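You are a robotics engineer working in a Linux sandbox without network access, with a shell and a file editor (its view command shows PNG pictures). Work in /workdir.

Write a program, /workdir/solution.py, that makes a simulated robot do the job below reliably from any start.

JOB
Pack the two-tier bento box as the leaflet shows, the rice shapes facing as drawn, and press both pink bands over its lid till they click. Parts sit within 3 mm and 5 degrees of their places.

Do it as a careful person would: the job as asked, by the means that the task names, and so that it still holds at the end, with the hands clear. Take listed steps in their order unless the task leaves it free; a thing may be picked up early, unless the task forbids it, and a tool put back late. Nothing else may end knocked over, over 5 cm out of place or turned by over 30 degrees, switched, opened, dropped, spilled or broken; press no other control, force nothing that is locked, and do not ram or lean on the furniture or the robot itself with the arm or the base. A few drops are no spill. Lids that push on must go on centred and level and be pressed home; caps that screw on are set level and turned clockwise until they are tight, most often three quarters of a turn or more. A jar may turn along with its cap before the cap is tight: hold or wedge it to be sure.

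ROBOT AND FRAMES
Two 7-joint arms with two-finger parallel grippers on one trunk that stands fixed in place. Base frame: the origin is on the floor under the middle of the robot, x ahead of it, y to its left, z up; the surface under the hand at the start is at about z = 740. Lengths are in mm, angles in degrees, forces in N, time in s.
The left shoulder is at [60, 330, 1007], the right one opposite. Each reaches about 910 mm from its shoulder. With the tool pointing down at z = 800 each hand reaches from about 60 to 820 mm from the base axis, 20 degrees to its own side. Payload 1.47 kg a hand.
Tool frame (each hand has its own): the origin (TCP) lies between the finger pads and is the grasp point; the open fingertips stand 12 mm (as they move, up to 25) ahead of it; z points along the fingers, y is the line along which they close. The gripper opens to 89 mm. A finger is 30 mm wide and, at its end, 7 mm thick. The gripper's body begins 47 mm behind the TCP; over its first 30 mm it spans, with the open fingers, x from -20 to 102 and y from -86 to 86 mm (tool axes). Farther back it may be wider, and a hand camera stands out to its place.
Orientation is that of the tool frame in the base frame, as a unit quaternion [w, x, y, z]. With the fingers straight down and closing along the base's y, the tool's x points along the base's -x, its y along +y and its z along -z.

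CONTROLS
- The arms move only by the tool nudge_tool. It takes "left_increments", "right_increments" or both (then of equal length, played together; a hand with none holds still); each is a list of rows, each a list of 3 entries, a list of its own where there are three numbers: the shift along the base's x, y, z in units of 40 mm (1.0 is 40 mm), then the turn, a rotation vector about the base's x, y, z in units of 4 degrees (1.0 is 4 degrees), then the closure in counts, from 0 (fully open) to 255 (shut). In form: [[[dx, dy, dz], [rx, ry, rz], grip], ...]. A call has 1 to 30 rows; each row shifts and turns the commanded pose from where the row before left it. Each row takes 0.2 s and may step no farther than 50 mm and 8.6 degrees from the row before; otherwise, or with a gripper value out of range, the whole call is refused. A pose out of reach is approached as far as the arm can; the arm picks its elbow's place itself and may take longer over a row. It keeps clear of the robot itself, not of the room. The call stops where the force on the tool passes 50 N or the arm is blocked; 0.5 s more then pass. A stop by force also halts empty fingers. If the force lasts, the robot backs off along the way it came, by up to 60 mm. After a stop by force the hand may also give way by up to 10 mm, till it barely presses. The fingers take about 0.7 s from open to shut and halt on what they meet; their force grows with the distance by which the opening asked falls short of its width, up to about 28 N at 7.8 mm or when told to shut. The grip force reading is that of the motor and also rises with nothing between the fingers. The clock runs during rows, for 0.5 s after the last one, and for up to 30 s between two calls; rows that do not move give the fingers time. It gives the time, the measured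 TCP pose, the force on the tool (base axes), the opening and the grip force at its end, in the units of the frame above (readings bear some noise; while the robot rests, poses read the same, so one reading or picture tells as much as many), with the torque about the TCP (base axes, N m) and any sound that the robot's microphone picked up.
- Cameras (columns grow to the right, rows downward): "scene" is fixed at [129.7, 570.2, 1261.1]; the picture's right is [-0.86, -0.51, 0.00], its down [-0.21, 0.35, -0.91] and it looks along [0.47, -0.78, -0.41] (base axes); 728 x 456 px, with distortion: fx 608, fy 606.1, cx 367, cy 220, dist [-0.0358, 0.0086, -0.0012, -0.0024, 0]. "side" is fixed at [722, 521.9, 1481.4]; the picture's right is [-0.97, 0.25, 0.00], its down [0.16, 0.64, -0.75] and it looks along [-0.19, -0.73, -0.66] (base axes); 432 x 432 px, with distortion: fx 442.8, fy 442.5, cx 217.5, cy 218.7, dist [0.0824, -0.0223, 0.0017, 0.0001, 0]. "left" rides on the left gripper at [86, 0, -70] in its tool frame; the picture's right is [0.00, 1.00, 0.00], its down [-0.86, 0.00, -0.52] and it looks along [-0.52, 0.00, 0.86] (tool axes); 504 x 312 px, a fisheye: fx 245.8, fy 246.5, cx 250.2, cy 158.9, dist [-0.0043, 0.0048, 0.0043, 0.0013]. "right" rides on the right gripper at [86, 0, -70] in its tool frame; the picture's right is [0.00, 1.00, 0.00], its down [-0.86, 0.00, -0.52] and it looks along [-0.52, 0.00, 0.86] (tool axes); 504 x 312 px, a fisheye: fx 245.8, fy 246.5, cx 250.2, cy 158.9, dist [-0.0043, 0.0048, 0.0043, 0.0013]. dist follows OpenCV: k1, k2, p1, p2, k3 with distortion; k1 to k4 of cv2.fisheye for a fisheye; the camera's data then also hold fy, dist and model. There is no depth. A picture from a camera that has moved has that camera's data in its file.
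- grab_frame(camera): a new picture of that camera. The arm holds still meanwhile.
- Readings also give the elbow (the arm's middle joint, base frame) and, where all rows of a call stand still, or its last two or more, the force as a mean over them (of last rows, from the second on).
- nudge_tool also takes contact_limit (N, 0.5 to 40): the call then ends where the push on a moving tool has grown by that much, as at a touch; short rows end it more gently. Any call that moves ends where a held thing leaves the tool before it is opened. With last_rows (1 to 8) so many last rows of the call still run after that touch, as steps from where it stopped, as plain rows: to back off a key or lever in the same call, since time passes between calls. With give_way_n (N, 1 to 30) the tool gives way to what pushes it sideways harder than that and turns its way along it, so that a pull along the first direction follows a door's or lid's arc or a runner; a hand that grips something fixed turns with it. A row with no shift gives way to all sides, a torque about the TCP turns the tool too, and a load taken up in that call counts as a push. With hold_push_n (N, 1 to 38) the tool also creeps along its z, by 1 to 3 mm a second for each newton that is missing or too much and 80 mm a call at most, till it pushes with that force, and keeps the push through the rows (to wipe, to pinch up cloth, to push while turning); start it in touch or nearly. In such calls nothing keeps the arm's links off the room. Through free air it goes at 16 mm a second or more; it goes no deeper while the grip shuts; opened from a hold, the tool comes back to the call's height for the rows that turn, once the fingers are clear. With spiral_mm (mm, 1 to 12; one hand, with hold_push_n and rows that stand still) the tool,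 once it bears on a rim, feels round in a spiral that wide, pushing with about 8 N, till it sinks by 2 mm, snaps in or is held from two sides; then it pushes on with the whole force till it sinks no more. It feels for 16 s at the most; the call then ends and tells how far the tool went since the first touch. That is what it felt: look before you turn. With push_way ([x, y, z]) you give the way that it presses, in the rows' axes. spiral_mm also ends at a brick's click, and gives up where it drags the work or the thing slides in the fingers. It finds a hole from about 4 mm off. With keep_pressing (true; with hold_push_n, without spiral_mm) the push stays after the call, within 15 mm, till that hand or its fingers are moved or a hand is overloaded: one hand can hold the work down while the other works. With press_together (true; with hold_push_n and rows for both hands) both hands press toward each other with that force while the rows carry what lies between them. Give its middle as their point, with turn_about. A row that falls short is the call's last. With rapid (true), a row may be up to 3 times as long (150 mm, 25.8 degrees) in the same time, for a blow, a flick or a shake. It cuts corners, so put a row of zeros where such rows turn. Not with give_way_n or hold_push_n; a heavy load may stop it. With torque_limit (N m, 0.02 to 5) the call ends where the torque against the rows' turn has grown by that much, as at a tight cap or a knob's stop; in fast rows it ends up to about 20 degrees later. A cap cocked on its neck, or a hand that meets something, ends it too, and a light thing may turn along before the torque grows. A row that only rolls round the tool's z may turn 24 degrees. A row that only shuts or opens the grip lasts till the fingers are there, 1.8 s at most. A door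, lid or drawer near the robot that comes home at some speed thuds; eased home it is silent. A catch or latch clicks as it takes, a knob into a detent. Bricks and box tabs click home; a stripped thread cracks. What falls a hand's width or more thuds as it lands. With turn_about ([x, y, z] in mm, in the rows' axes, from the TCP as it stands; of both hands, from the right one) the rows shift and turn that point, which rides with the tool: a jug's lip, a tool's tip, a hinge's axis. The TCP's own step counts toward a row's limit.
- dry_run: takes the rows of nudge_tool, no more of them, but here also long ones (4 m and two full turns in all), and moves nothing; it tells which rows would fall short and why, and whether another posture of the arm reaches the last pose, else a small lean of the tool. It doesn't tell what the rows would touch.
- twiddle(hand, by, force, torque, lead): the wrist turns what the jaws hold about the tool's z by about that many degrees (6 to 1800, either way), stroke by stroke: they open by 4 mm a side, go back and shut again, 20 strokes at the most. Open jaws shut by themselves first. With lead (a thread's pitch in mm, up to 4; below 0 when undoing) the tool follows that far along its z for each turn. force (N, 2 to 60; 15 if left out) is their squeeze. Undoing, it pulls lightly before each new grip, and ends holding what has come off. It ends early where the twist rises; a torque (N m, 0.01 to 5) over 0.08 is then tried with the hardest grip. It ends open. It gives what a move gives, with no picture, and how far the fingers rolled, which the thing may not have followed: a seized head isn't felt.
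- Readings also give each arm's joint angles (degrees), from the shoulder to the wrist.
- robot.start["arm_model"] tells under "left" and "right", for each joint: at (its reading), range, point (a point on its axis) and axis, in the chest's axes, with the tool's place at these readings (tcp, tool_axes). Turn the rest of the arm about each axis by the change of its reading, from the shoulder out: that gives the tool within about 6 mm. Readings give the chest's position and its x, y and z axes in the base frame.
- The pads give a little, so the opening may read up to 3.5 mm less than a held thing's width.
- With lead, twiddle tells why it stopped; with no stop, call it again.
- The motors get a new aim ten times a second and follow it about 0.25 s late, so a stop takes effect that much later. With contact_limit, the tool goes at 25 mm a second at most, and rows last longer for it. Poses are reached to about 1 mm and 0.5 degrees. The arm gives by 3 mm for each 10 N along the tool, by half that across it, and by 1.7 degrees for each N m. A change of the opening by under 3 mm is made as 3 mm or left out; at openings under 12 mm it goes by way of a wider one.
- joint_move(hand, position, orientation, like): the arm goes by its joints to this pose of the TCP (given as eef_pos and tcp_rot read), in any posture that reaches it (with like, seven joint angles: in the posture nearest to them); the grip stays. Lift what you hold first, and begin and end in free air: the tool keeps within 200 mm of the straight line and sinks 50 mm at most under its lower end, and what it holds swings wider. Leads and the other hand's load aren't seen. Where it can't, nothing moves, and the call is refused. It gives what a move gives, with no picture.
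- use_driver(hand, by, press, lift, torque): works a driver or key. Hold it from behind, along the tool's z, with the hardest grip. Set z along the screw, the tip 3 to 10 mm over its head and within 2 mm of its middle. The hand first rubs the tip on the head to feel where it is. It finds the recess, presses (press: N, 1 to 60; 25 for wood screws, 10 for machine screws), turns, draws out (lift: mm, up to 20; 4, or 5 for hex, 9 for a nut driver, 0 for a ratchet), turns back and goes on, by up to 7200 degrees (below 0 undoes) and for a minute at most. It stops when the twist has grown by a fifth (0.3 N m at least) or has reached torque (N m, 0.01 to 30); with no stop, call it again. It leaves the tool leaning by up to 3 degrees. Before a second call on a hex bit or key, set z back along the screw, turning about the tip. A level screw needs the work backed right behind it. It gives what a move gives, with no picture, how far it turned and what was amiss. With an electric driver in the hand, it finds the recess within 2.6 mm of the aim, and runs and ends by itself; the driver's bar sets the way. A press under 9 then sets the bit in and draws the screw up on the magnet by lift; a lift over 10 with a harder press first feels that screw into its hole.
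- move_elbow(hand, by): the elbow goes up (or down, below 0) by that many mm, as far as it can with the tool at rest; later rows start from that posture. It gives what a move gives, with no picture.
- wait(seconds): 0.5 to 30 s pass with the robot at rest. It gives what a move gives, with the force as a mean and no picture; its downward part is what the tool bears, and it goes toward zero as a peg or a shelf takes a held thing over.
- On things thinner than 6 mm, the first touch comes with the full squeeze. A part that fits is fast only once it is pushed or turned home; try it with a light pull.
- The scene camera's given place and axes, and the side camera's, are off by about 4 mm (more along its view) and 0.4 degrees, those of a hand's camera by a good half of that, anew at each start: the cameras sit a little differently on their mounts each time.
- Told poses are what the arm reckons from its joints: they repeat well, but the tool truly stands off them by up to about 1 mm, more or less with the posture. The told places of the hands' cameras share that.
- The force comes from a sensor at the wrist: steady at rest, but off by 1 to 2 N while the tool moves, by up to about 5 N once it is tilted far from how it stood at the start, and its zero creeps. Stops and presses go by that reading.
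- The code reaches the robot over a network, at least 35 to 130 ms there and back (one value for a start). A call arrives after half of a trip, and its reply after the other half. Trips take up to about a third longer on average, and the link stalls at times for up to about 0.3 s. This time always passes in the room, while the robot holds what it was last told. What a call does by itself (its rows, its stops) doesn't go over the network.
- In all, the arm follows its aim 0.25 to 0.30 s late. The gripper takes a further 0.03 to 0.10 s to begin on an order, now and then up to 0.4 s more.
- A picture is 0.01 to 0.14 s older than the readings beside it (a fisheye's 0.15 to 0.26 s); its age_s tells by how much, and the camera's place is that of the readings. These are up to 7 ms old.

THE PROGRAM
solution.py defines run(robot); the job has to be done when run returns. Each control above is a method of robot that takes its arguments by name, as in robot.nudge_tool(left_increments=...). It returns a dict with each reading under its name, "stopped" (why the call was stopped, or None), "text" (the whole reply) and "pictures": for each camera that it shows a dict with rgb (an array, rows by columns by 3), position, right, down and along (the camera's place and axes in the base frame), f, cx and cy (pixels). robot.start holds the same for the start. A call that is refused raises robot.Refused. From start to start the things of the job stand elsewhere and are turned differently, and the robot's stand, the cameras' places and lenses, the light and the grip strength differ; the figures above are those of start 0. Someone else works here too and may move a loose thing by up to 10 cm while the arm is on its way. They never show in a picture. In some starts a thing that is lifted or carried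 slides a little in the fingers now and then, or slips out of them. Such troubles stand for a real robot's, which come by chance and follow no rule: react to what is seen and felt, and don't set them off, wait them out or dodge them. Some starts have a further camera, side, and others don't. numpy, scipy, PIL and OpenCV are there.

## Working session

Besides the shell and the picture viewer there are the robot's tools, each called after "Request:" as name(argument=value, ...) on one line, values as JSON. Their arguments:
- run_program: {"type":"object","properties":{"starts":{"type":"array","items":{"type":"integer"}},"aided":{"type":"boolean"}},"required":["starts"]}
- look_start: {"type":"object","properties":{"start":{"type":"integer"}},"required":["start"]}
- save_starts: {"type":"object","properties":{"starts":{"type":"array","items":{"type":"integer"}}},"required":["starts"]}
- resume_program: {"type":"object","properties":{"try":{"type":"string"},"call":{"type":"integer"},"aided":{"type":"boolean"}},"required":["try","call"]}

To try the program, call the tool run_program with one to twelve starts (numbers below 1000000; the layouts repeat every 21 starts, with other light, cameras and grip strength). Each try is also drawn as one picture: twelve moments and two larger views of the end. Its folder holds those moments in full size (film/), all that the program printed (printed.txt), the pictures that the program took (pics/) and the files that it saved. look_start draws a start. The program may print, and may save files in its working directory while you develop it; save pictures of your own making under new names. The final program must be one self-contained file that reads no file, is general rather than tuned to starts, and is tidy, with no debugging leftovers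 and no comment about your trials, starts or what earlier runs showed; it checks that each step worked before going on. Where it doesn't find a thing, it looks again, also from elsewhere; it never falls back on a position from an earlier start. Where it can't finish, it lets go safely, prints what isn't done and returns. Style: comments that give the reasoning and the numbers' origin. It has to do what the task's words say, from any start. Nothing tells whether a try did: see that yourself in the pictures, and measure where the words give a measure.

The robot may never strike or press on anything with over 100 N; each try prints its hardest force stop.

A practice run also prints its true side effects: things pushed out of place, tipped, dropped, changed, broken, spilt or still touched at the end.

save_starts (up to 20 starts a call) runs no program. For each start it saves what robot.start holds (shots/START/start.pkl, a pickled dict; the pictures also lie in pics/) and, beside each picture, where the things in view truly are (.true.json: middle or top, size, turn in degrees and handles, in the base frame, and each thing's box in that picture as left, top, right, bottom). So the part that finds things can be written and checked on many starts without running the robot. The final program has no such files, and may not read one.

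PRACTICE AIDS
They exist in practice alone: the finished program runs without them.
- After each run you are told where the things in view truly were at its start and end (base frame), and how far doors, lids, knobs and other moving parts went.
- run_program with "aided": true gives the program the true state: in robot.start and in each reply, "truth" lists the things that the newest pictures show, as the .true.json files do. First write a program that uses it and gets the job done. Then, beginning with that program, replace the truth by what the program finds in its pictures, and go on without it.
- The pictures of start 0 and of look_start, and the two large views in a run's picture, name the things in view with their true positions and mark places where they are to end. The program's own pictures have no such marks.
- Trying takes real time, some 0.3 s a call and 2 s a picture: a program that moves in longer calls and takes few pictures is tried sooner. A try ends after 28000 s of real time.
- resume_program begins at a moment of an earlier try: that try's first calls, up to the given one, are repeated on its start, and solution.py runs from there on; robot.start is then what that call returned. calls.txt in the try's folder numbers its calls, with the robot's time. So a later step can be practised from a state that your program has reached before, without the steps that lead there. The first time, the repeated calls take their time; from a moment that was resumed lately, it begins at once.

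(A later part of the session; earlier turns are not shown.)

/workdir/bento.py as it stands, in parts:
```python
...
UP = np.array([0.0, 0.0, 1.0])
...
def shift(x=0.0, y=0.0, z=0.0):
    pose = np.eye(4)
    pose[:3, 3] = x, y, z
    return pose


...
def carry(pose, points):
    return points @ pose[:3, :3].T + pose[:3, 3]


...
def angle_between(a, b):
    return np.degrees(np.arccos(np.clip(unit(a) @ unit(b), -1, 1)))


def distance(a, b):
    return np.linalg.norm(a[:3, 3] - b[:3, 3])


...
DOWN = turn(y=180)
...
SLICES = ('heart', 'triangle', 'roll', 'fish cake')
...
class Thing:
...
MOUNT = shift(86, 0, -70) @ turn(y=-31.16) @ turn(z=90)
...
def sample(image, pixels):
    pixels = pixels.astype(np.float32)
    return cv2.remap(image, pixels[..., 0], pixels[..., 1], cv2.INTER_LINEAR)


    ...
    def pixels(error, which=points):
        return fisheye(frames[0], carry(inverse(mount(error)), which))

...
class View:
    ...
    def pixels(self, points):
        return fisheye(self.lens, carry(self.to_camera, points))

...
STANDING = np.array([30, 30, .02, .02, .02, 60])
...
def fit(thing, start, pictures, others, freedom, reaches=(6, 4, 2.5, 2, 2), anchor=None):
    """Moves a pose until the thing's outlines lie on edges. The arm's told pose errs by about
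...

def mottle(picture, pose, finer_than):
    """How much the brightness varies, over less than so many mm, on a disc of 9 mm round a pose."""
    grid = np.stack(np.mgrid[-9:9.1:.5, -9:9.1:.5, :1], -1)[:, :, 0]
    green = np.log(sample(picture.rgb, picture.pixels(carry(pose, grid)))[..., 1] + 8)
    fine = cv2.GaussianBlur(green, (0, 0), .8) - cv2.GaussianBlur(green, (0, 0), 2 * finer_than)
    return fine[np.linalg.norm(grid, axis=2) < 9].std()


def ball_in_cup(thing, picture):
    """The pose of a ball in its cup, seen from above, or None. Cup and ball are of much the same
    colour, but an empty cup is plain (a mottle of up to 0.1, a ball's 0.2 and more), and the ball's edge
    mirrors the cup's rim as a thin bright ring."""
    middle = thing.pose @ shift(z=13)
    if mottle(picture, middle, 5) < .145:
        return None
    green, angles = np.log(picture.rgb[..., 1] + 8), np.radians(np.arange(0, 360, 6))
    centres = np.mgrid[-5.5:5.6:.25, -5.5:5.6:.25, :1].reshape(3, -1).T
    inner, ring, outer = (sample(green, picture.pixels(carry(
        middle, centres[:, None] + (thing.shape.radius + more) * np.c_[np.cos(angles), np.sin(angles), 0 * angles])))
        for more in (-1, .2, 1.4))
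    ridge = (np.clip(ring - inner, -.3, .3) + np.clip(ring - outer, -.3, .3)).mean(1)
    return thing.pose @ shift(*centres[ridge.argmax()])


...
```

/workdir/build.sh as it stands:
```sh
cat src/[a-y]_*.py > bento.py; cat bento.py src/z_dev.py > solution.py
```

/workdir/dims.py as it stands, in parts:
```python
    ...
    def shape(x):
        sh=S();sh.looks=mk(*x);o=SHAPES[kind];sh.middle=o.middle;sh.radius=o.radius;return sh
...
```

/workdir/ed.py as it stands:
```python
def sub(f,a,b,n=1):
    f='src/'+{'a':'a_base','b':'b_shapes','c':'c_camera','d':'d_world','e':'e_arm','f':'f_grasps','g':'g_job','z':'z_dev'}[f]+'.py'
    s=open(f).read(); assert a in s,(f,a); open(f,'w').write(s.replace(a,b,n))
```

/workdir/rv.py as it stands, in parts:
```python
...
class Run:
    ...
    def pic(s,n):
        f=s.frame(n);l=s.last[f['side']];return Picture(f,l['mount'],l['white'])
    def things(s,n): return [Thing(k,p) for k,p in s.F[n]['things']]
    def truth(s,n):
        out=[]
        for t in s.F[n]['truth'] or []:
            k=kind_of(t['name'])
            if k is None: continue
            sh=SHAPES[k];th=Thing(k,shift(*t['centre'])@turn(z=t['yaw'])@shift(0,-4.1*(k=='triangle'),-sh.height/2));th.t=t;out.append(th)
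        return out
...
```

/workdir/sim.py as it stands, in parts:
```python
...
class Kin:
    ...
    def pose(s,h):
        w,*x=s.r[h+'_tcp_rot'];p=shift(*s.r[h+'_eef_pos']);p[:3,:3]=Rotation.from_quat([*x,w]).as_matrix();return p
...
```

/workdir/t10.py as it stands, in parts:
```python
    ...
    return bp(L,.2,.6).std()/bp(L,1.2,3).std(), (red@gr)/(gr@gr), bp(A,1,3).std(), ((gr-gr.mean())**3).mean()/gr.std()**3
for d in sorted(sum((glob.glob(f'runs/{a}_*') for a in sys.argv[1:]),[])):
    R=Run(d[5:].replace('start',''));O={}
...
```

```bash
cd /workdir && cat src/d_world.py; cat ed.py; cat sm.py
```

```text
# ------------------------------------------------------------------------------ finding things

CELL = 2.0
# In this order, so that what is large and plain is known before what could be mistaken for it.
KIT = (['tray'], ['box', 'tier'], ['lid'], ['band'] * 2, ['divider'] * 4, ['roll'] * 2, ['pot'], ['heart'] * 2,
       ['triangle', 'fish cake'], ['cup'] * 2, ['tomato'], ['meatball'])
# Kinds of much the same colour.
ALIKE = (['box', 'tier', 'lid', 'tomato'], ['band', 'heart'], ['triangle', 'fish cake'], ['roll', 'rack'],
         ['cup', 'meatball'])


def cells(x_range, y_range):
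    return np.stack(np.meshgrid(np.arange(*x_range, CELL), np.arange(*y_range, CELL), indexing='ij'), -1)


def section(grid, heights, pictures, image_of, known=()):
    """The mean of what the pictures show at a layer of points, and its weight. Inside a part all
    pictures agree on its colour. Pixels that show known things are left out."""
    points = np.dstack([grid, np.broadcast_to(heights, grid.shape[:2])]).astype(np.float32)
    total = weight = np.zeros(grid.shape[:2])
    for picture in pictures:
        mask = picture.clear.copy()
        for thing in known:
            floor = thing.kind in ('box', 'tier', 'tray')
            for piece in thing.shape.solids[floor:5]:
                picture.paint(mask, carry(thing.pose, piece), 0, 2)
        pixels = picture.pixels(points)
        steep = sample(mask, pixels) * unit(points - picture.eye)[..., 2] ** 2
        total, weight = total + steep * sample(image_of(picture), pixels), weight + steep
    return total / (weight + 1e-6), ramp(weight, 0, 1)


def stencils(shape, pose):
    """A turned shape's section from above, and a ring round it."""
    size = int(np.hypot(shape.radius, shape.height / 2) / CELL) + 8
    inside = np.zeros((2 * size + 1, 2 * size + 1), np.uint8)
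    for colour, piece in shape.looks:
        if colour == shape.looks[0][0] and (piece[:, 2].max() >= shape.section or tilt_of(pose) > 50):
            corners = (carry(pose, piece - shape.middle)[:, 1::-1] / CELL + size) * 16
            cv2.fillConvexPoly(inside, cv2.convexHull(np.round(corners).astype(np.int32)), 1, shift=4)
    away = ndimage.distance_transform_edt(1 - inside) * CELL
    return inside.astype(np.float32), ((away > 4) & (away < 13)).astype(np.float32)


def spots(shape, grid, share, weight, count, side=None):
    """The best places and turns in a section for a shape that stands, or lies on a side:
    (contrast, x, y, yaw)."""
    yaws = np.arange(0, (shape.repeat or 1) if side is None else 360, min(30, 400 / shape.radius))
    both, contrasts = np.dstack([share * weight, weight]).astype(np.float32), []
    for yaw in yaws:
        inside, ring = (cv2.filter2D(both, -1, s / s.sum(), borderType=cv2.BORDER_CONSTANT)
                        for s in stencils(shape, turn(z=yaw) if side is None else turn(z=yaw) @ side))
        contrasts.append(inside[..., 0] / (.7 * inside[..., 1] + .3) - ring[..., 0] / (ring[..., 1] + .05))
    contrast = np.max(contrasts, 0)
    i, j = np.nonzero((contrast >= ndimage.maximum_filter(contrast, 11)) & (contrast > .04))
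    return [(contrast[i[k], j[k]], *grid[i[k], j[k]], yaws[np.argmax([c[i[k], j[k]] for c in contrasts])])
            for k in np.argsort(-contrast[i, j])[:count]]


def step_in(profile, width):
    """The index at which a profile rises most."""
    return np.argmax(np.convolve(np.pad(profile, width, 'edge'), np.repeat([1, -1], width), 'valid'))


def warmth(picture):
    """Wood is much redder than it is blue, wall and paper are not."""
    return ramp(np.log((picture.rgb[..., 0] + 8) / (picture.rgb[..., 2] + 8)), .05, .35).astype(np.float32)


def credit(result):
    """A thing is taken to lean or to lie only if that fits clearly better."""
    return result.merit * np.interp(tilt_of(result.pose), (0, 18, 50), (1, .95, .9))


def sides(thing):
    """The sides that a thing may lie on. Food may have tumbled before the job began."""
    if not thing.fallen:
        return list(thing.shape.sides) * (thing.kind in FOOD)
    return list(thing.shape.sides) + [turn(y=180)] * (thing.kind in ('cup', 'pot'))


def nearest(pictures, point, count):
    pictures = [picture for picture in pictures if picture.shows(point)]
    return sorted(pictures, key=lambda picture: np.linalg.norm(picture.eye - point))[:count]


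class World:
    def __init__(self):
        self.reset()

    def reset(self):
        # Until the table has been surveyed, the hands keep well over it and well off the wall.
        self.wall, self.floor, self.left = -460.0, TABLE + 140, -np.inf
        self.things = [Thing('leaflets', shift(850, -600, TABLE))]

    def of(self, *kinds):
        return [thing for thing in self.things if thing.kind in kinds]

    @contextmanager
    def without(self, things):
        everything, self.things = self.things, [thing for thing in self.things if thing not in things]
        try:
            yield
        finally:
            self.things = everything

    def area(self):
        return (270, 990), (self.wall, self.left if self.floor == TABLE else 330)

    def mark_left(self):
        """Wherever parts of the kit stand, the hands have to go."""
        self.left = max([self.left] + [thing.skin[2][1] + 12 for thing in self.things[1:]])

    def between(self, point):
        """The things that might hide a point, without the one that it lies in."""
        return [thing for thing in self.things if 20 < np.linalg.norm(thing.middle - point) < 200]

    def ground(self, xy, without=None):
        """The height of what a thing would stand on there."""
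        xy = np.asarray(xy, float)[..., :2]
        height = np.full(xy.shape[:-1], TABLE)
        for thing in self.of('tray', 'rack', 'box', 'tier'):
            if thing is not without:
                floor = thing.shape.bounds[0, 1]
                inside = (np.abs((xy - thing.pose[:2, 3]) @ thing.pose[:2, :2]) < floor[:2]).all(-1)
                height = np.where(inside, np.maximum(height, thing.pose[2, 3] + floor[2]), height)
        return height

    def perch(self, thing, points):
        """By how much a thing's points have to be raised to lie on top of all that is under them."""
        low, high = points[:, :2].min(0) - 3, points[:, :2].max(0) + 3
        tops = np.full(((high - low) // 3 + 1).astype(int), TABLE)
        for other in self.things:
            under, first, last = other.skin
            if other is not thing and (first[:2] < high).all() and (last[:2] > low).all():
                under = under[((under[:, :2] > low) & (under[:, :2] < high)).all(1)]
                np.maximum.at(tops, tuple(((under[:, :2] - low) // 3).astype(int).T), under[:, 2])
        return (tops[tuple(((points[:, :2] - low) // 3).astype(int).T)] - points[:, 2]).max()

    def leaflet_gap(self, x, y, z):
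        front, right = self.things[0].pose[:2, 3]
        return np.maximum(.866 * (front - x) + .5 * (z - TABLE), np.maximum(right - y, z - 1005))

    def room_gap(self, points):
        """How far points stay from the table, the wall and its window sill, the leaflets' plane
        and the robot's trunk."""
        x, y, z = np.moveaxis(points, -1, 0)
        sill = np.linalg.norm(np.maximum([x - 500, y - self.wall - 62, np.abs(z - 1016) - 17], 0), axis=0)
        sill, leaflets = np.where(sill > 0, sill, -10), self.leaflet_gap(x, y, z)
        trunk = np.hypot(np.maximum(x - 20, 0), np.maximum(np.abs(y) - 150, 0)) - 90
        # The nearest of the other people's things have a low foot, and their handle in its middle.
        foreign = np.maximum(self.left + 14 * (z > TABLE + 30) - y, z - TABLE - 115)
        return np.minimum.reduce([z - self.floor, y - self.wall, sill, leaflets, foreign,
                                  np.where(z < 1150, trunk, np.inf)])

    def gap(self, pose, boxes, ignore, limit):
        """How far boxes at a pose stay from the room and the things, up to a limit."""
        corners = carry(pose, box_corners(boxes))
        gap = min(limit, self.room_gap(corners).min())
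        low, high = corners.min(1) - limit, corners.max(1) + limit
        for thing in self.things:
            points, first, last = thing.skin
            near = ((low < last) & (high > first)).all(1)
            if thing not in ignore and near.any():
                points = points[((points > low[near].min(0)) & (points < high[near].max(0))).all(1)]
                points = carry(inverse(pose), points)[:, None]
                outside = np.maximum(boxes[near, 0] - points, points - boxes[near, 1])
                gaps = np.linalg.norm(np.maximum(outside, 0), axis=2) + np.minimum(outside.max(2), 0)
                gap = gaps.min(initial=gap)
        return gap

    def find_wall(self, pictures):
        """The wall on the right stands 17 mm behind the edge of the wood."""
        grid = cells((330, 800), (-720, -380))
        wood, weight = section(grid, TABLE, pictures, warmth)
        wood = (wood * weight).sum(0) / (weight.sum(0) + 1)
        self.wall = grid[0, step_in(np.maximum.accumulate(wood), 6), 1] - CELL / 2 - 17

    def find_leaflets(self, pictures):
        grid = cells((800, 980), (self.wall + 37, self.wall + 577))
        paper, _ = section(grid, TABLE + 3, pictures, lambda picture: np.log(picture.rgb[..., 2] + 8))
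        front = step_in(np.median(paper[:, 100:], 1), 3)
        # Its end is the first rise that lasts for 60 mm: pale food is shorter, and farther on
        # the tier may hide a piece of it.
        foot = ndimage.grey_opening(np.median(paper[front:front + 5], 0), 30)
        right = step_in(np.maximum.accumulate(foot), 6)
        self.things[0].pose = shift(*grid[front, right] - CELL, TABLE)

    def find_left(self, pictures):
        """Left of the kit stand other people's things, gaily coloured and up to 110 mm high."""
        grid = cells((450, 830), (self.left, self.left + 200))
        gay, weight = section(grid, TABLE + 8, pictures, lambda picture: np.maximum.reduce(
            [picture.share(colour) for colour in ('green', 'yellow', 'pink', 'blue')]), self.things)
        self.left = grid[0, (ndimage.uniform_filter(gay * weight, 5) > .5).any(0).argmax(), 1]

    def add_rack(self, pictures):
        """The dividers stand in a row in a rack, 8 mm over the table."""
        dividers = self.of('divider')
        middle = np.mean([divider.pose[:2, 3] for divider in dividers], 0)
        self.things.append(Thing('rack', shift(*middle, TABLE) @ turn(z=yaw_of(dividers[0].pose))))
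        for divider in dividers:
            divider.pose = self.explain(divider, pictures, *divider.pose[:2, 3], yaw_of(divider.pose)).pose

    def clear_places(self, thing, near, rotation):
        """Three places on the table with room round them for a thing: (x, y, cost)."""
        grid = np.mgrid[300:741:20, self.wall + 140:self.left - 90:20].reshape(2, -1).T
        others = cKDTree(np.vstack([other.skin[0][::5, :2] for other in self.things if other is not thing]))
        outline = carry(rotation, thing.shape.skin[::len(thing.shape.skin) // 60])[:, :2]
        room = others.query(grid[:, None] + outline, distance_upper_bound=100)[0].min(1)
        # Fingers need 65 mm round a part; a band is so tall that it would meet the knuckles too.
        wanted = 95 if thing.kind == 'band' else 65
        cost, places = np.maximum(wanted - room, 0) / 8 + np.linalg.norm(grid - near, axis=1) / 80, []
        for _ in range(3):
            places.append((*grid[cost.argmin()], cost.min()))
            cost[np.linalg.norm(grid - places[-1][:2], axis=1) < 70] = np.inf
        return places

    def set_down(self, thing, pose):
        """The pose raised or lowered until the thing rests on the ground; by the tray's edge
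        that may be either of two heights. What has fallen may also rest on other things."""
        low = carry(pose, thing.shape.corners)[:, 2].min()
        around = carry(pose, thing.shape.middle)[:2] + [(0, 0), (6, 0), (-6, 0), (0, 6), (0, -6)]
        rises = list(np.unique(self.ground(around, thing)) - low)
        # Astride the box, a band hangs 8 mm over the table.
        if thing.fallen and thing.kind == 'band':
            rises.append(TABLE + 8 - low)
        if thing.fallen and (perch := self.perch(thing, carry(pose, thing.shape.skin))) not in rises:
            rises.append(perch)
        return [shift(z=rise) @ pose for rise in rises]

    def refine(self, thing, start, pictures, anchor=None, reaches=(6, 4, 2.5, 2, 2)):
        """Fits a thing from a start. A divider may lean by 18 degrees in the rack's wide slots.
        Food may lean from the table onto the tray's edge, so it is tried with a free tilt too; a
        small tilt is put down to the fit."""
        if thing.kind == 'divider' and tilt_of(start) < 50:
            top = shift(*carry(start, 25 * UP)) @ turn(z=yaw_of(start))
            return max((fit(thing, pose, pictures, self.things, STANDING, reaches, anchor) for lean in (0, -18, 18)
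                        for pose in self.set_down(thing, top @ turn(y=lean) @ shift(z=-25))), key=credit)
        if thing.kind not in FOOD or thing.kind in BALLS or tilt_of(start) > 50:
            return fit(thing, start, pictures, self.things, STANDING, reaches, anchor)
        free = fit(thing, start, pictures, self.things, FREE, reaches, anchor)
        upright = shift(*carry(free.pose, thing.shape.middle)) @ turn(z=yaw_of(free.pose))
        standing = max((fit(thing, pose, pictures, self.things, STANDING, reaches[1:], anchor)
                        for pose in self.set_down(thing, upright @ shift(*-thing.shape.middle))),
                       key=lambda result: result.merit)
        around, lowest = carry(free.pose, thing.shape.corners * 1.6), carry(free.pose, thing.shape.corners)[:, 2].min()
        propped = np.ptp(self.ground(around)) > 0 and abs(lowest - TABLE) < 4.5
        return free if propped and 8 < tilt_of(free.pose) < 45 and free.merit > 1.05 * standing.merit else standing

    def explain(self, thing, pictures, x, y, yaw):
        """The best fit for a thing at a spot: standing, lying or, if it fell among others, askew."""
        shape = thing.shape
        standing = [turn(z=yaw + more) for more in range(0, shape.repeat * (thing.kind in FOOD) or 1, 40)]
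        lying = [turn(z=yaw + more) @ side for more in range(0, 360, 30) for side in sides(thing)]
        pictures = nearest(pictures, np.array([x, y, TABLE + shape.section]), 8)

        def best(turns, count):
            rough = [fit(thing, start, pictures[:3], self.things, ROUGH, (9, 6, 3, 2)) for t in turns
                     for start in self.set_down(thing, shift(x, y) @ t @ shift(*-shape.middle))]
            return sorted(rough, key=lambda result: -result.merit)[:count]

        roughs = best(standing, 3) + best(lying, 1 + 2 * thing.fallen)
        level = max((self.refine(thing, start, pictures) for rough in roughs
                     for start in self.set_down(thing, rough.pose)), key=credit)
        if not thing.fallen or self.gap(shift(z=12) @ level.pose, shape.bounds, (thing,), 10) >= 10:
            return level
        askew = max((fit(thing, rough.pose, pictures, self.things, FREE, (12, 9, 9, 6, 4, 2.5, 2, 2))
                     for rough in roughs), key=lambda result: result.merit)
        return askew if askew.merit > 1.2 * level.merit else level

    def sightings(self, kind, pictures, area, count, fallen=False):
        """What looks like a thing of a kind in an area (x and y ranges) and is not known yet,
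        the likeliest first. The leaflet's drawings of the parts seem to lie behind it."""
        shape, grid, places, found = SHAPES[kind], cells(*area), [], []
        floors = [self.ground(grid) if kind in FOOD or fallen and kind == 'divider' else TABLE]
        known = self.things
        if fallen:
            # It may lie on a rim or on the lid, or in front of things that are of another colour.
            floors += [TABLE + 45, TABLE + 90]
            known = [thing for thing in known if any({kind, thing.kind} <= set(alike) for alike in ALIKE + ([kind],))]
        # Food that lies looks much like food that stands; a divider or a band does not.
        for side, floor in itertools.product([None] + list(shape.sides[:fallen and kind not in FOOD]), floors):
            heights = floor + (shape.section if side is None else np.ptp(carry(side, shape.corners)[:, 2]))
            share, weight = section(grid, heights, pictures, lambda p: p.share(shape.looks[0][0]), known)
            share *= self.leaflet_gap(*grid.transpose(2, 0, 1), heights) > 0
            places += spots(shape, grid, share, weight, count, side)
        places = sorted(places, reverse=True)[:count]
        for contrast, x, y, yaw in places:
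            if contrast > .45 * places[0][0]:
                thing = Thing(kind, shift(x, y, TABLE))
                thing.fallen = fallen
                best = self.explain(thing, pictures, x, y, yaw)
                # Other people's things on the left include some that look much like food.
                thing.pose, thing.score = best.pose, best.merit * (.4 if kind in FOOD and y > self.left else 1)
                if thing.score > .04 and self.leaflet_gap(*thing.middle) > 0:
                    found.append(thing)
        return sorted(found, key=lambda thing: -thing.score)

    def search(self, kinds, pictures):
        """Kinds that share a colour are searched for together: the best sharing out of the spots wins."""
        options = {kind: [None] + self.sightings(kind, pictures, self.area(), len(kinds) + 3) for kind in set(kinds)}
        choices = ([thing for thing in choice if thing] for choice in itertools.product(*map(options.get, kinds)))
        return max((choice for choice in choices
                    if all(np.linalg.norm(a.middle - b.middle) > 22 for a, b in itertools.combinations(choice, 2))),
                   key=lambda choice: sum(thing.score for thing in choice))

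    def search_again(self, thing, pictures, place, within):
        """The likeliest poses, round a place, of a thing that is no longer where it was."""
        area = [(max(low, min(at, high) - within), min(high, max(at, low) + within))
                for (low, high), at in zip(self.area(), place)]
        with self.without([thing]):
            return [sighting.pose for sighting in self.sightings(thing.kind, pictures, area, 4, thing.fallen)[:2]]
def sub(f,a,b,n=1):
    f='src/'+{'a':'a_base','b':'b_shapes','c':'c_camera','d':'d_world','e':'e_arm','f':'f_grasps','g':'g_job','z':'z_dev'}[f]+'.py'
    s=open(f).read(); assert a in s,(f,a); open(f,'w').write(s.replace(a,b,n))
# sm.py RUN : per start the setbacks and the true end state
import sys,glob,re,pickle,numpy as np,itertools
sys.path.insert(0,'.')
from bento import turn,wrap
for d in sorted(glob.glob(f'runs/{sys.argv[1]}_start*'),key=lambda d:int(d.split('start')[1])):
    L=open(d+'/log.txt').read().split('\n');ev=[];last={};step=None
    for l in L:
        if m:=re.search(r'== (.*)',l): step=m[1]
        if m:=re.search(r'^(\d+)s.*(SETBACK|DRAG|FEEL|REVERSED|FORCED|Traceback|WATCHDOG) ?(.*)',l):
            t=re.sub(r' m\d\.\d\d e.*|\|.*|the |\(stopped.*','',m[3]).strip();ev.append((m[1],('' if m[2]=='SETBACK' else m[2]+' ')+t))
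        if 'Traceback' in l: ev.append(('','CRASH'))
        if m:=re.search(r'RESULT ([a-z ]+) (\[[^\]]*\]|None)',l): last[step]=(m[1],m[2])
    out=[f"{g[0][0]}:{k}"+(f"x{len(g)}" if len(g)>1 else '') for k,g in((k,list(g)) for k,g in itertools.groupby(ev,key=lambda e:e[1]))]
    F=pickle.load(open(d+'/frames.pkl','rb'));T=F[-1]['truth'] or [];bad=[];worst=(0,'')
    B={t['name']:t for t in T}
    if 'bento box' in B:
        yaw=wrap(B['bento box']['yaw']+90,180)-90
        for t in T:
            n=t['name'];c=np.array(t['centre'])-('triangle' in n)*4.1*turn(z=t['yaw'])[:3,1]
            h=B.get('upper bento tier') if c[2]>790 and 'tier' not in n else B['bento box']
            x,y,_=turn(z=-yaw)[:3,:3]@(c-h['centre'])
            P=[(28.3,0),(-28.3,0)] if 'divider' in n else [(57,0),(-57,0)] if 'heart' in n else [(-57,21.5),(-57,-21.5)] if 'cup' in n else [(0,21.5),(0,-21.5)] if 'roll' in n else [(-57,21.5)] if 'meat' in n else [(-57,-21.5)] if 'tomato' in n else [(57,-21)] if 'fish' in n else [(0,0)]
            e=min(np.hypot(x-a,y-b) for a,b in P);rep=360 if 'heart' in n else 120 if 'tri' in n else 180 if 'div' in n or 'bento' in n else 0
            dy=abs(wrap(t['yaw']-yaw,rep)) if rep else 0;tl=0 if 'meat' in n or 'tomato' in n else t['tilt']
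            worst=max(worst,(round(e,1),n.split()[-1]))
            if e>2.6 or dy>4 or tl>4: bad.append(f"{n.split()[-1] if 'oni' not in n else n[:5]} {e:.1f} y{dy:.0f} t{tl}")
    print(f"## {d.split('start')[1]} {L[-2].split()[0]} worst {worst[0]} {worst[1]} BAD {bad} own:",*[f"{k[:4]}{v.split()[0][1:] if v!='None' else v}" for k,v in last.values() if k in('pot','fish cake','band')]);print('  ','; '.join(out)[:int(sys.argv[2]) if sys.argv[2:] else 600])
```

```bash
cd /workdir && cp -r src src_037 && cat > p9.py <<'EOF'
from ed import sub
# 1. faces
sub('c','''def mottle(picture, pose, finer_than):
    """How much the brightness varies, over less than so many mm, on a disc of 9 mm round a pose."""
    grid = np.stack(np.mgrid[-9:9.1:.5, -9:9.1:.5, :1], -1)[:, :, 0]
    green = np.log(sample(picture.rgb, picture.pixels(carry(pose, grid)))[..., 1] + 8)
    fine = cv2.GaussianBlur(green, (0, 0), .8) - cv2.GaussianBlur(green, (0, 0), 2 * finer_than)
    return fine[np.linalg.norm(grid, axis=2) < 9].std()
''','''def shades(picture, points):
    """Brightness at points, on a log scale. The food's patterns are clearest in green."""
    return np.log(sample(picture.rgb, picture.pixels(points))[..., 1] + 8)


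def mottle(picture, pose, finest, coarsest):
    """How much the brightness varies, over lengths in a range, on a disc of 9 mm round a pose."""
    grid = np.stack(np.mgrid[-9:9.1:.5, -9:9.1:.5, :1], -1)[:, :, 0]
    sharp, blurred = (cv2.GaussianBlur(shades(picture, carry(pose, grid)), (0, 0), 2 * length)
                      for length in (finest, coarsest))
    return (sharp - blurred)[np.linalg.norm(grid, axis=2) < 9].std()


def roughness(picture, pose):
    """Fine mottle against coarse mottle, which does not hang on the light."""
    return mottle(picture, pose, .2, .6) / mottle(picture, pose, 1.2, 3)


def rings(picture, pose):
    """How much more the brightness changes outward from a pose than round it."""
    radii, angles = np.mgrid[3:11:.5, 0:2 * np.pi:.1]
    outward = np.stack([np.cos(angles), np.sin(angles), 0 * angles], -1)
    across, along = (np.subtract(*(shades(picture, carry(pose, radii[..., None] * outward + step * way))
                                   for step in (.6, -.6))).std() for way in (outward, np.cross(UP, outward)))
    return across / along
''')
sub('c','mottle(picture, middle, 5) < .145','mottle(picture, middle, .4, 5) < .145')
sub('c','''    green, angles = np.log(picture.rgb[..., 1] + 8), np.radians(np.arange(0, 360, 6))
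    centres = np.mgrid[-5.5:5.6:.25, -5.5:5.6:.25, :1].reshape(3, -1).T
    inner, ring, outer = (sample(green, picture.pixels(carry(
        middle, centres[:, None] + (thing.shape.radius + more) * np.c_[np.cos(angles), np.sin(angles), 0 * angles])))
        for more in (-1, .2, 1.4))
''','''    angles, centres = np.radians(np.arange(0, 360, 6)), np.mgrid[-5.5:5.6:.25, -5.5:5.6:.25, :1].reshape(3, -1).T
    circle = np.c_[np.cos(angles), np.sin(angles), 0 * angles]
    inner, ring, outer = (shades(picture, carry(middle, centres[:, None] + (thing.shape.radius + more) * circle))
                          for more in (-1, .2, 1.4))
''')
EOF
python p9.py && sh build.sh && cat rv.py | head -60 && cat > t11.py <<'EOF'
from rv import *
for d in sorted(sum((glob.glob(f'runs/{a}_*') for a in sys.argv[1:]),[])):
    R=Run(d[5:].replace('start',''));O={}
    for n in list(R.F)[12:-1]:
        eye=(R.F[n]['tool']@MOUNT)[:3,3]
        for t in R.things(n+1):
            v=eye-carry(t.pose,t.shape.height*UP)
            if t.kind not in SLICES or np.linalg.norm(v)>160 or angle_between(v,UP)>4 or any(k in('tier','lid') and q[2,3]>t.pose[2,3]+5 and distance(q,t.pose)<120 for k,q in R.F[n]['things']): continue
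            tr=[u for u in R.truth(n) if u.kind==t.kind and distance(u.pose,t.pose)<8];up=not tr or tr[0].t['tilt']<90
            p=R.pic(n);pose=fit(t,t.pose,[p],[],STANDING,(6,4,2,2),p).pose;top=pose@shift(z=t.shape.height)
            O.setdefault((t.kind[:4],up),[]).append(roughness(p,top) if t.kind=='heart' else rings(p,top))
    print(d[-2:],*[f"{k}{'' if u else ' DOWN'} {min(v):.2f}-{max(v):.2f}({len(v)})" for (k,u),v in sorted(O.items())])
EOF
OMP_NUM_THREADS=1 python t11.py 036 037
```

```text
# rv.py: pictures of a run of the real program
import sys,glob,pickle,cv2,numpy as np
from bento import *
from mont import mont
from off import draw,kind_of
np.set_printoptions(precision=1,suppress=True,linewidth=200)
class Run:
    def __init__(s,name):
        s.d=glob.glob(f'runs/{name}*')[0] if '_' not in name else f"runs/{name.split('_')[0]}_start{name.split('_')[1]}"
        s.F={f['n']:f for f in pickle.load(open(s.d+'/frames.pkl','rb'))}
        s.files=[f for f in sorted(glob.glob(s.d+'/pics/*.png'),key=lambda f:int(f.split('/')[-1].split('_')[0])) if '/000_' not in f]
        s.last={}
        for f in s.F.values(): s.last[f['side']]=f
    def frame(s,n): return dict(s.F[n],rgb=cv2.imread(s.files[n-1])[:,:,::-1].copy())
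    def pic(s,n):
        f=s.frame(n);l=s.last[f['side']];return Picture(f,l['mount'],l['white'])
    def things(s,n): return [Thing(k,p) for k,p in s.F[n]['things']]
    def truth(s,n):
        out=[]
        for t in s.F[n]['truth'] or []:
            k=kind_of(t['name'])
            if k is None: continue
            sh=SHAPES[k];th=Thing(k,shift(*t['centre'])@turn(z=t['yaw'])@shift(0,-4.1*(k=='triangle'),-sh.height/2));th.t=t;out.append(th)
        return out
def zoom(p,things,c,r=60,k=3,others=None,g=.8):
    M=np.array([[k,0,-(c[0]-r)*k],[0,k,-(c[1]-r)*k]],float)
    im=cv2.warpAffine(np.clip(p.rgb,0,255).astype(np.uint8)[:,:,::-1].copy(),M,(int(2*r*k),int(2*r*k)),flags=cv2.INTER_CUBIC)
    im=(255*(im/255.)**g).astype(np.uint8)
    for t in things:
        for _,pts,n in visible_outline(t,t.pose,p,[o for o in (others or things) if o is not t and o.kind not in('leaflets','tray')]):
            for u in p.pixels(pts)@M[:,:2].T+M[:,2]: cv2.circle(im,tuple(np.round(u).astype(int)),1,(255,255,0),-1)
    return im
class Fake:
    class Refused(Exception): pass
    def __init__(s,st): s.start=pickle.load(open(f'shots/{st}/start.pkl','rb'))
def job_at(R,n):
    j=Job(Fake(0));F=R.F[n];W=j.world;W.things=R.things(n);W.wall=F['wall'];W.left=F['left'];W.floor=TABLE
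    for h in j.hands:
        if h.side==F['side']: h.joints=F['joints'];h.tool=h.aim=F['tool'];h.opening=F['opening'];j.hand=h
        h.mount=R.last[h.side]['mount']
    o=j.hand.other;o.joints=o.posture(REST[o.side])[0];o.tool=o.aim=REST[o.side];o.settle()
    return j
if __name__=='__main__':
    R=Run(sys.argv[1]);ims=[]
    k=float(sys.argv[2])
    for n in map(int,sys.argv[4:]):
        p=R.pic(n);im=draw(p,[t for t in R.things(n) if t.kind not in('leaflets','tray')],k if k>1 else 1)
        cv2.putText(im,str(n),(2,14),0,.5,(0,255,255),1);ims.append(im if k>=1 else cv2.resize(im,None,fx=k,fy=k,interpolation=cv2.INTER_AREA))
    mont(ims,int(sys.argv[3]),'v/a.png')
t0 fish 3.69-3.70(2) hear 0.64-0.81(3) roll 4.79-4.94(4) tria 2.28-2.69(2)
12 hear 0.73-0.75(3) tria 2.57-2.85(2)
16 fish 4.14-4.14(1) hear DOWN 0.39-0.39(1) hear 0.54-0.58(2) roll 4.70-5.05(3) tria 3.11-3.12(2)
t2 fish 3.96-3.96(1) hear 0.85-0.91(3) roll 4.15-4.76(4) tria 2.53-2.67(2)
22 hear DOWN 0.48-0.53(3) hear 0.76-0.84(3) roll DOWN 0.77-0.88(4) roll 4.39-4.80(2) tria 2.21-2.28(2)
24 fish 3.94-3.95(2) hear 0.85-1.01(3) roll 4.84-4.90(3) tria 2.68-3.07(2)
25 hear 0.90-1.08(3) roll 4.72-5.07(4) tria 2.11-2.37(2)
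26 fish 3.90-4.01(2) hear 0.39-0.95(4) roll 4.60-4.84(4) tria 2.39-2.48(2)
27 hear 0.91-1.14(3) roll 4.17-5.18(4) tria 2.52-2.88(5)
28 fish 4.10-4.10(1) hear 0.69-0.86(3) roll 4.51-4.86(4) tria 2.99-3.21(2)
29 fish 4.18-4.20(2) hear 1.05-1.29(3) roll 3.93-5.22(4) tria 2.34-2.58(2)
30 fish 3.93-3.93(1) hear 0.96-1.02(3) roll 4.17-4.52(2) tria 2.45-2.56(2)
```

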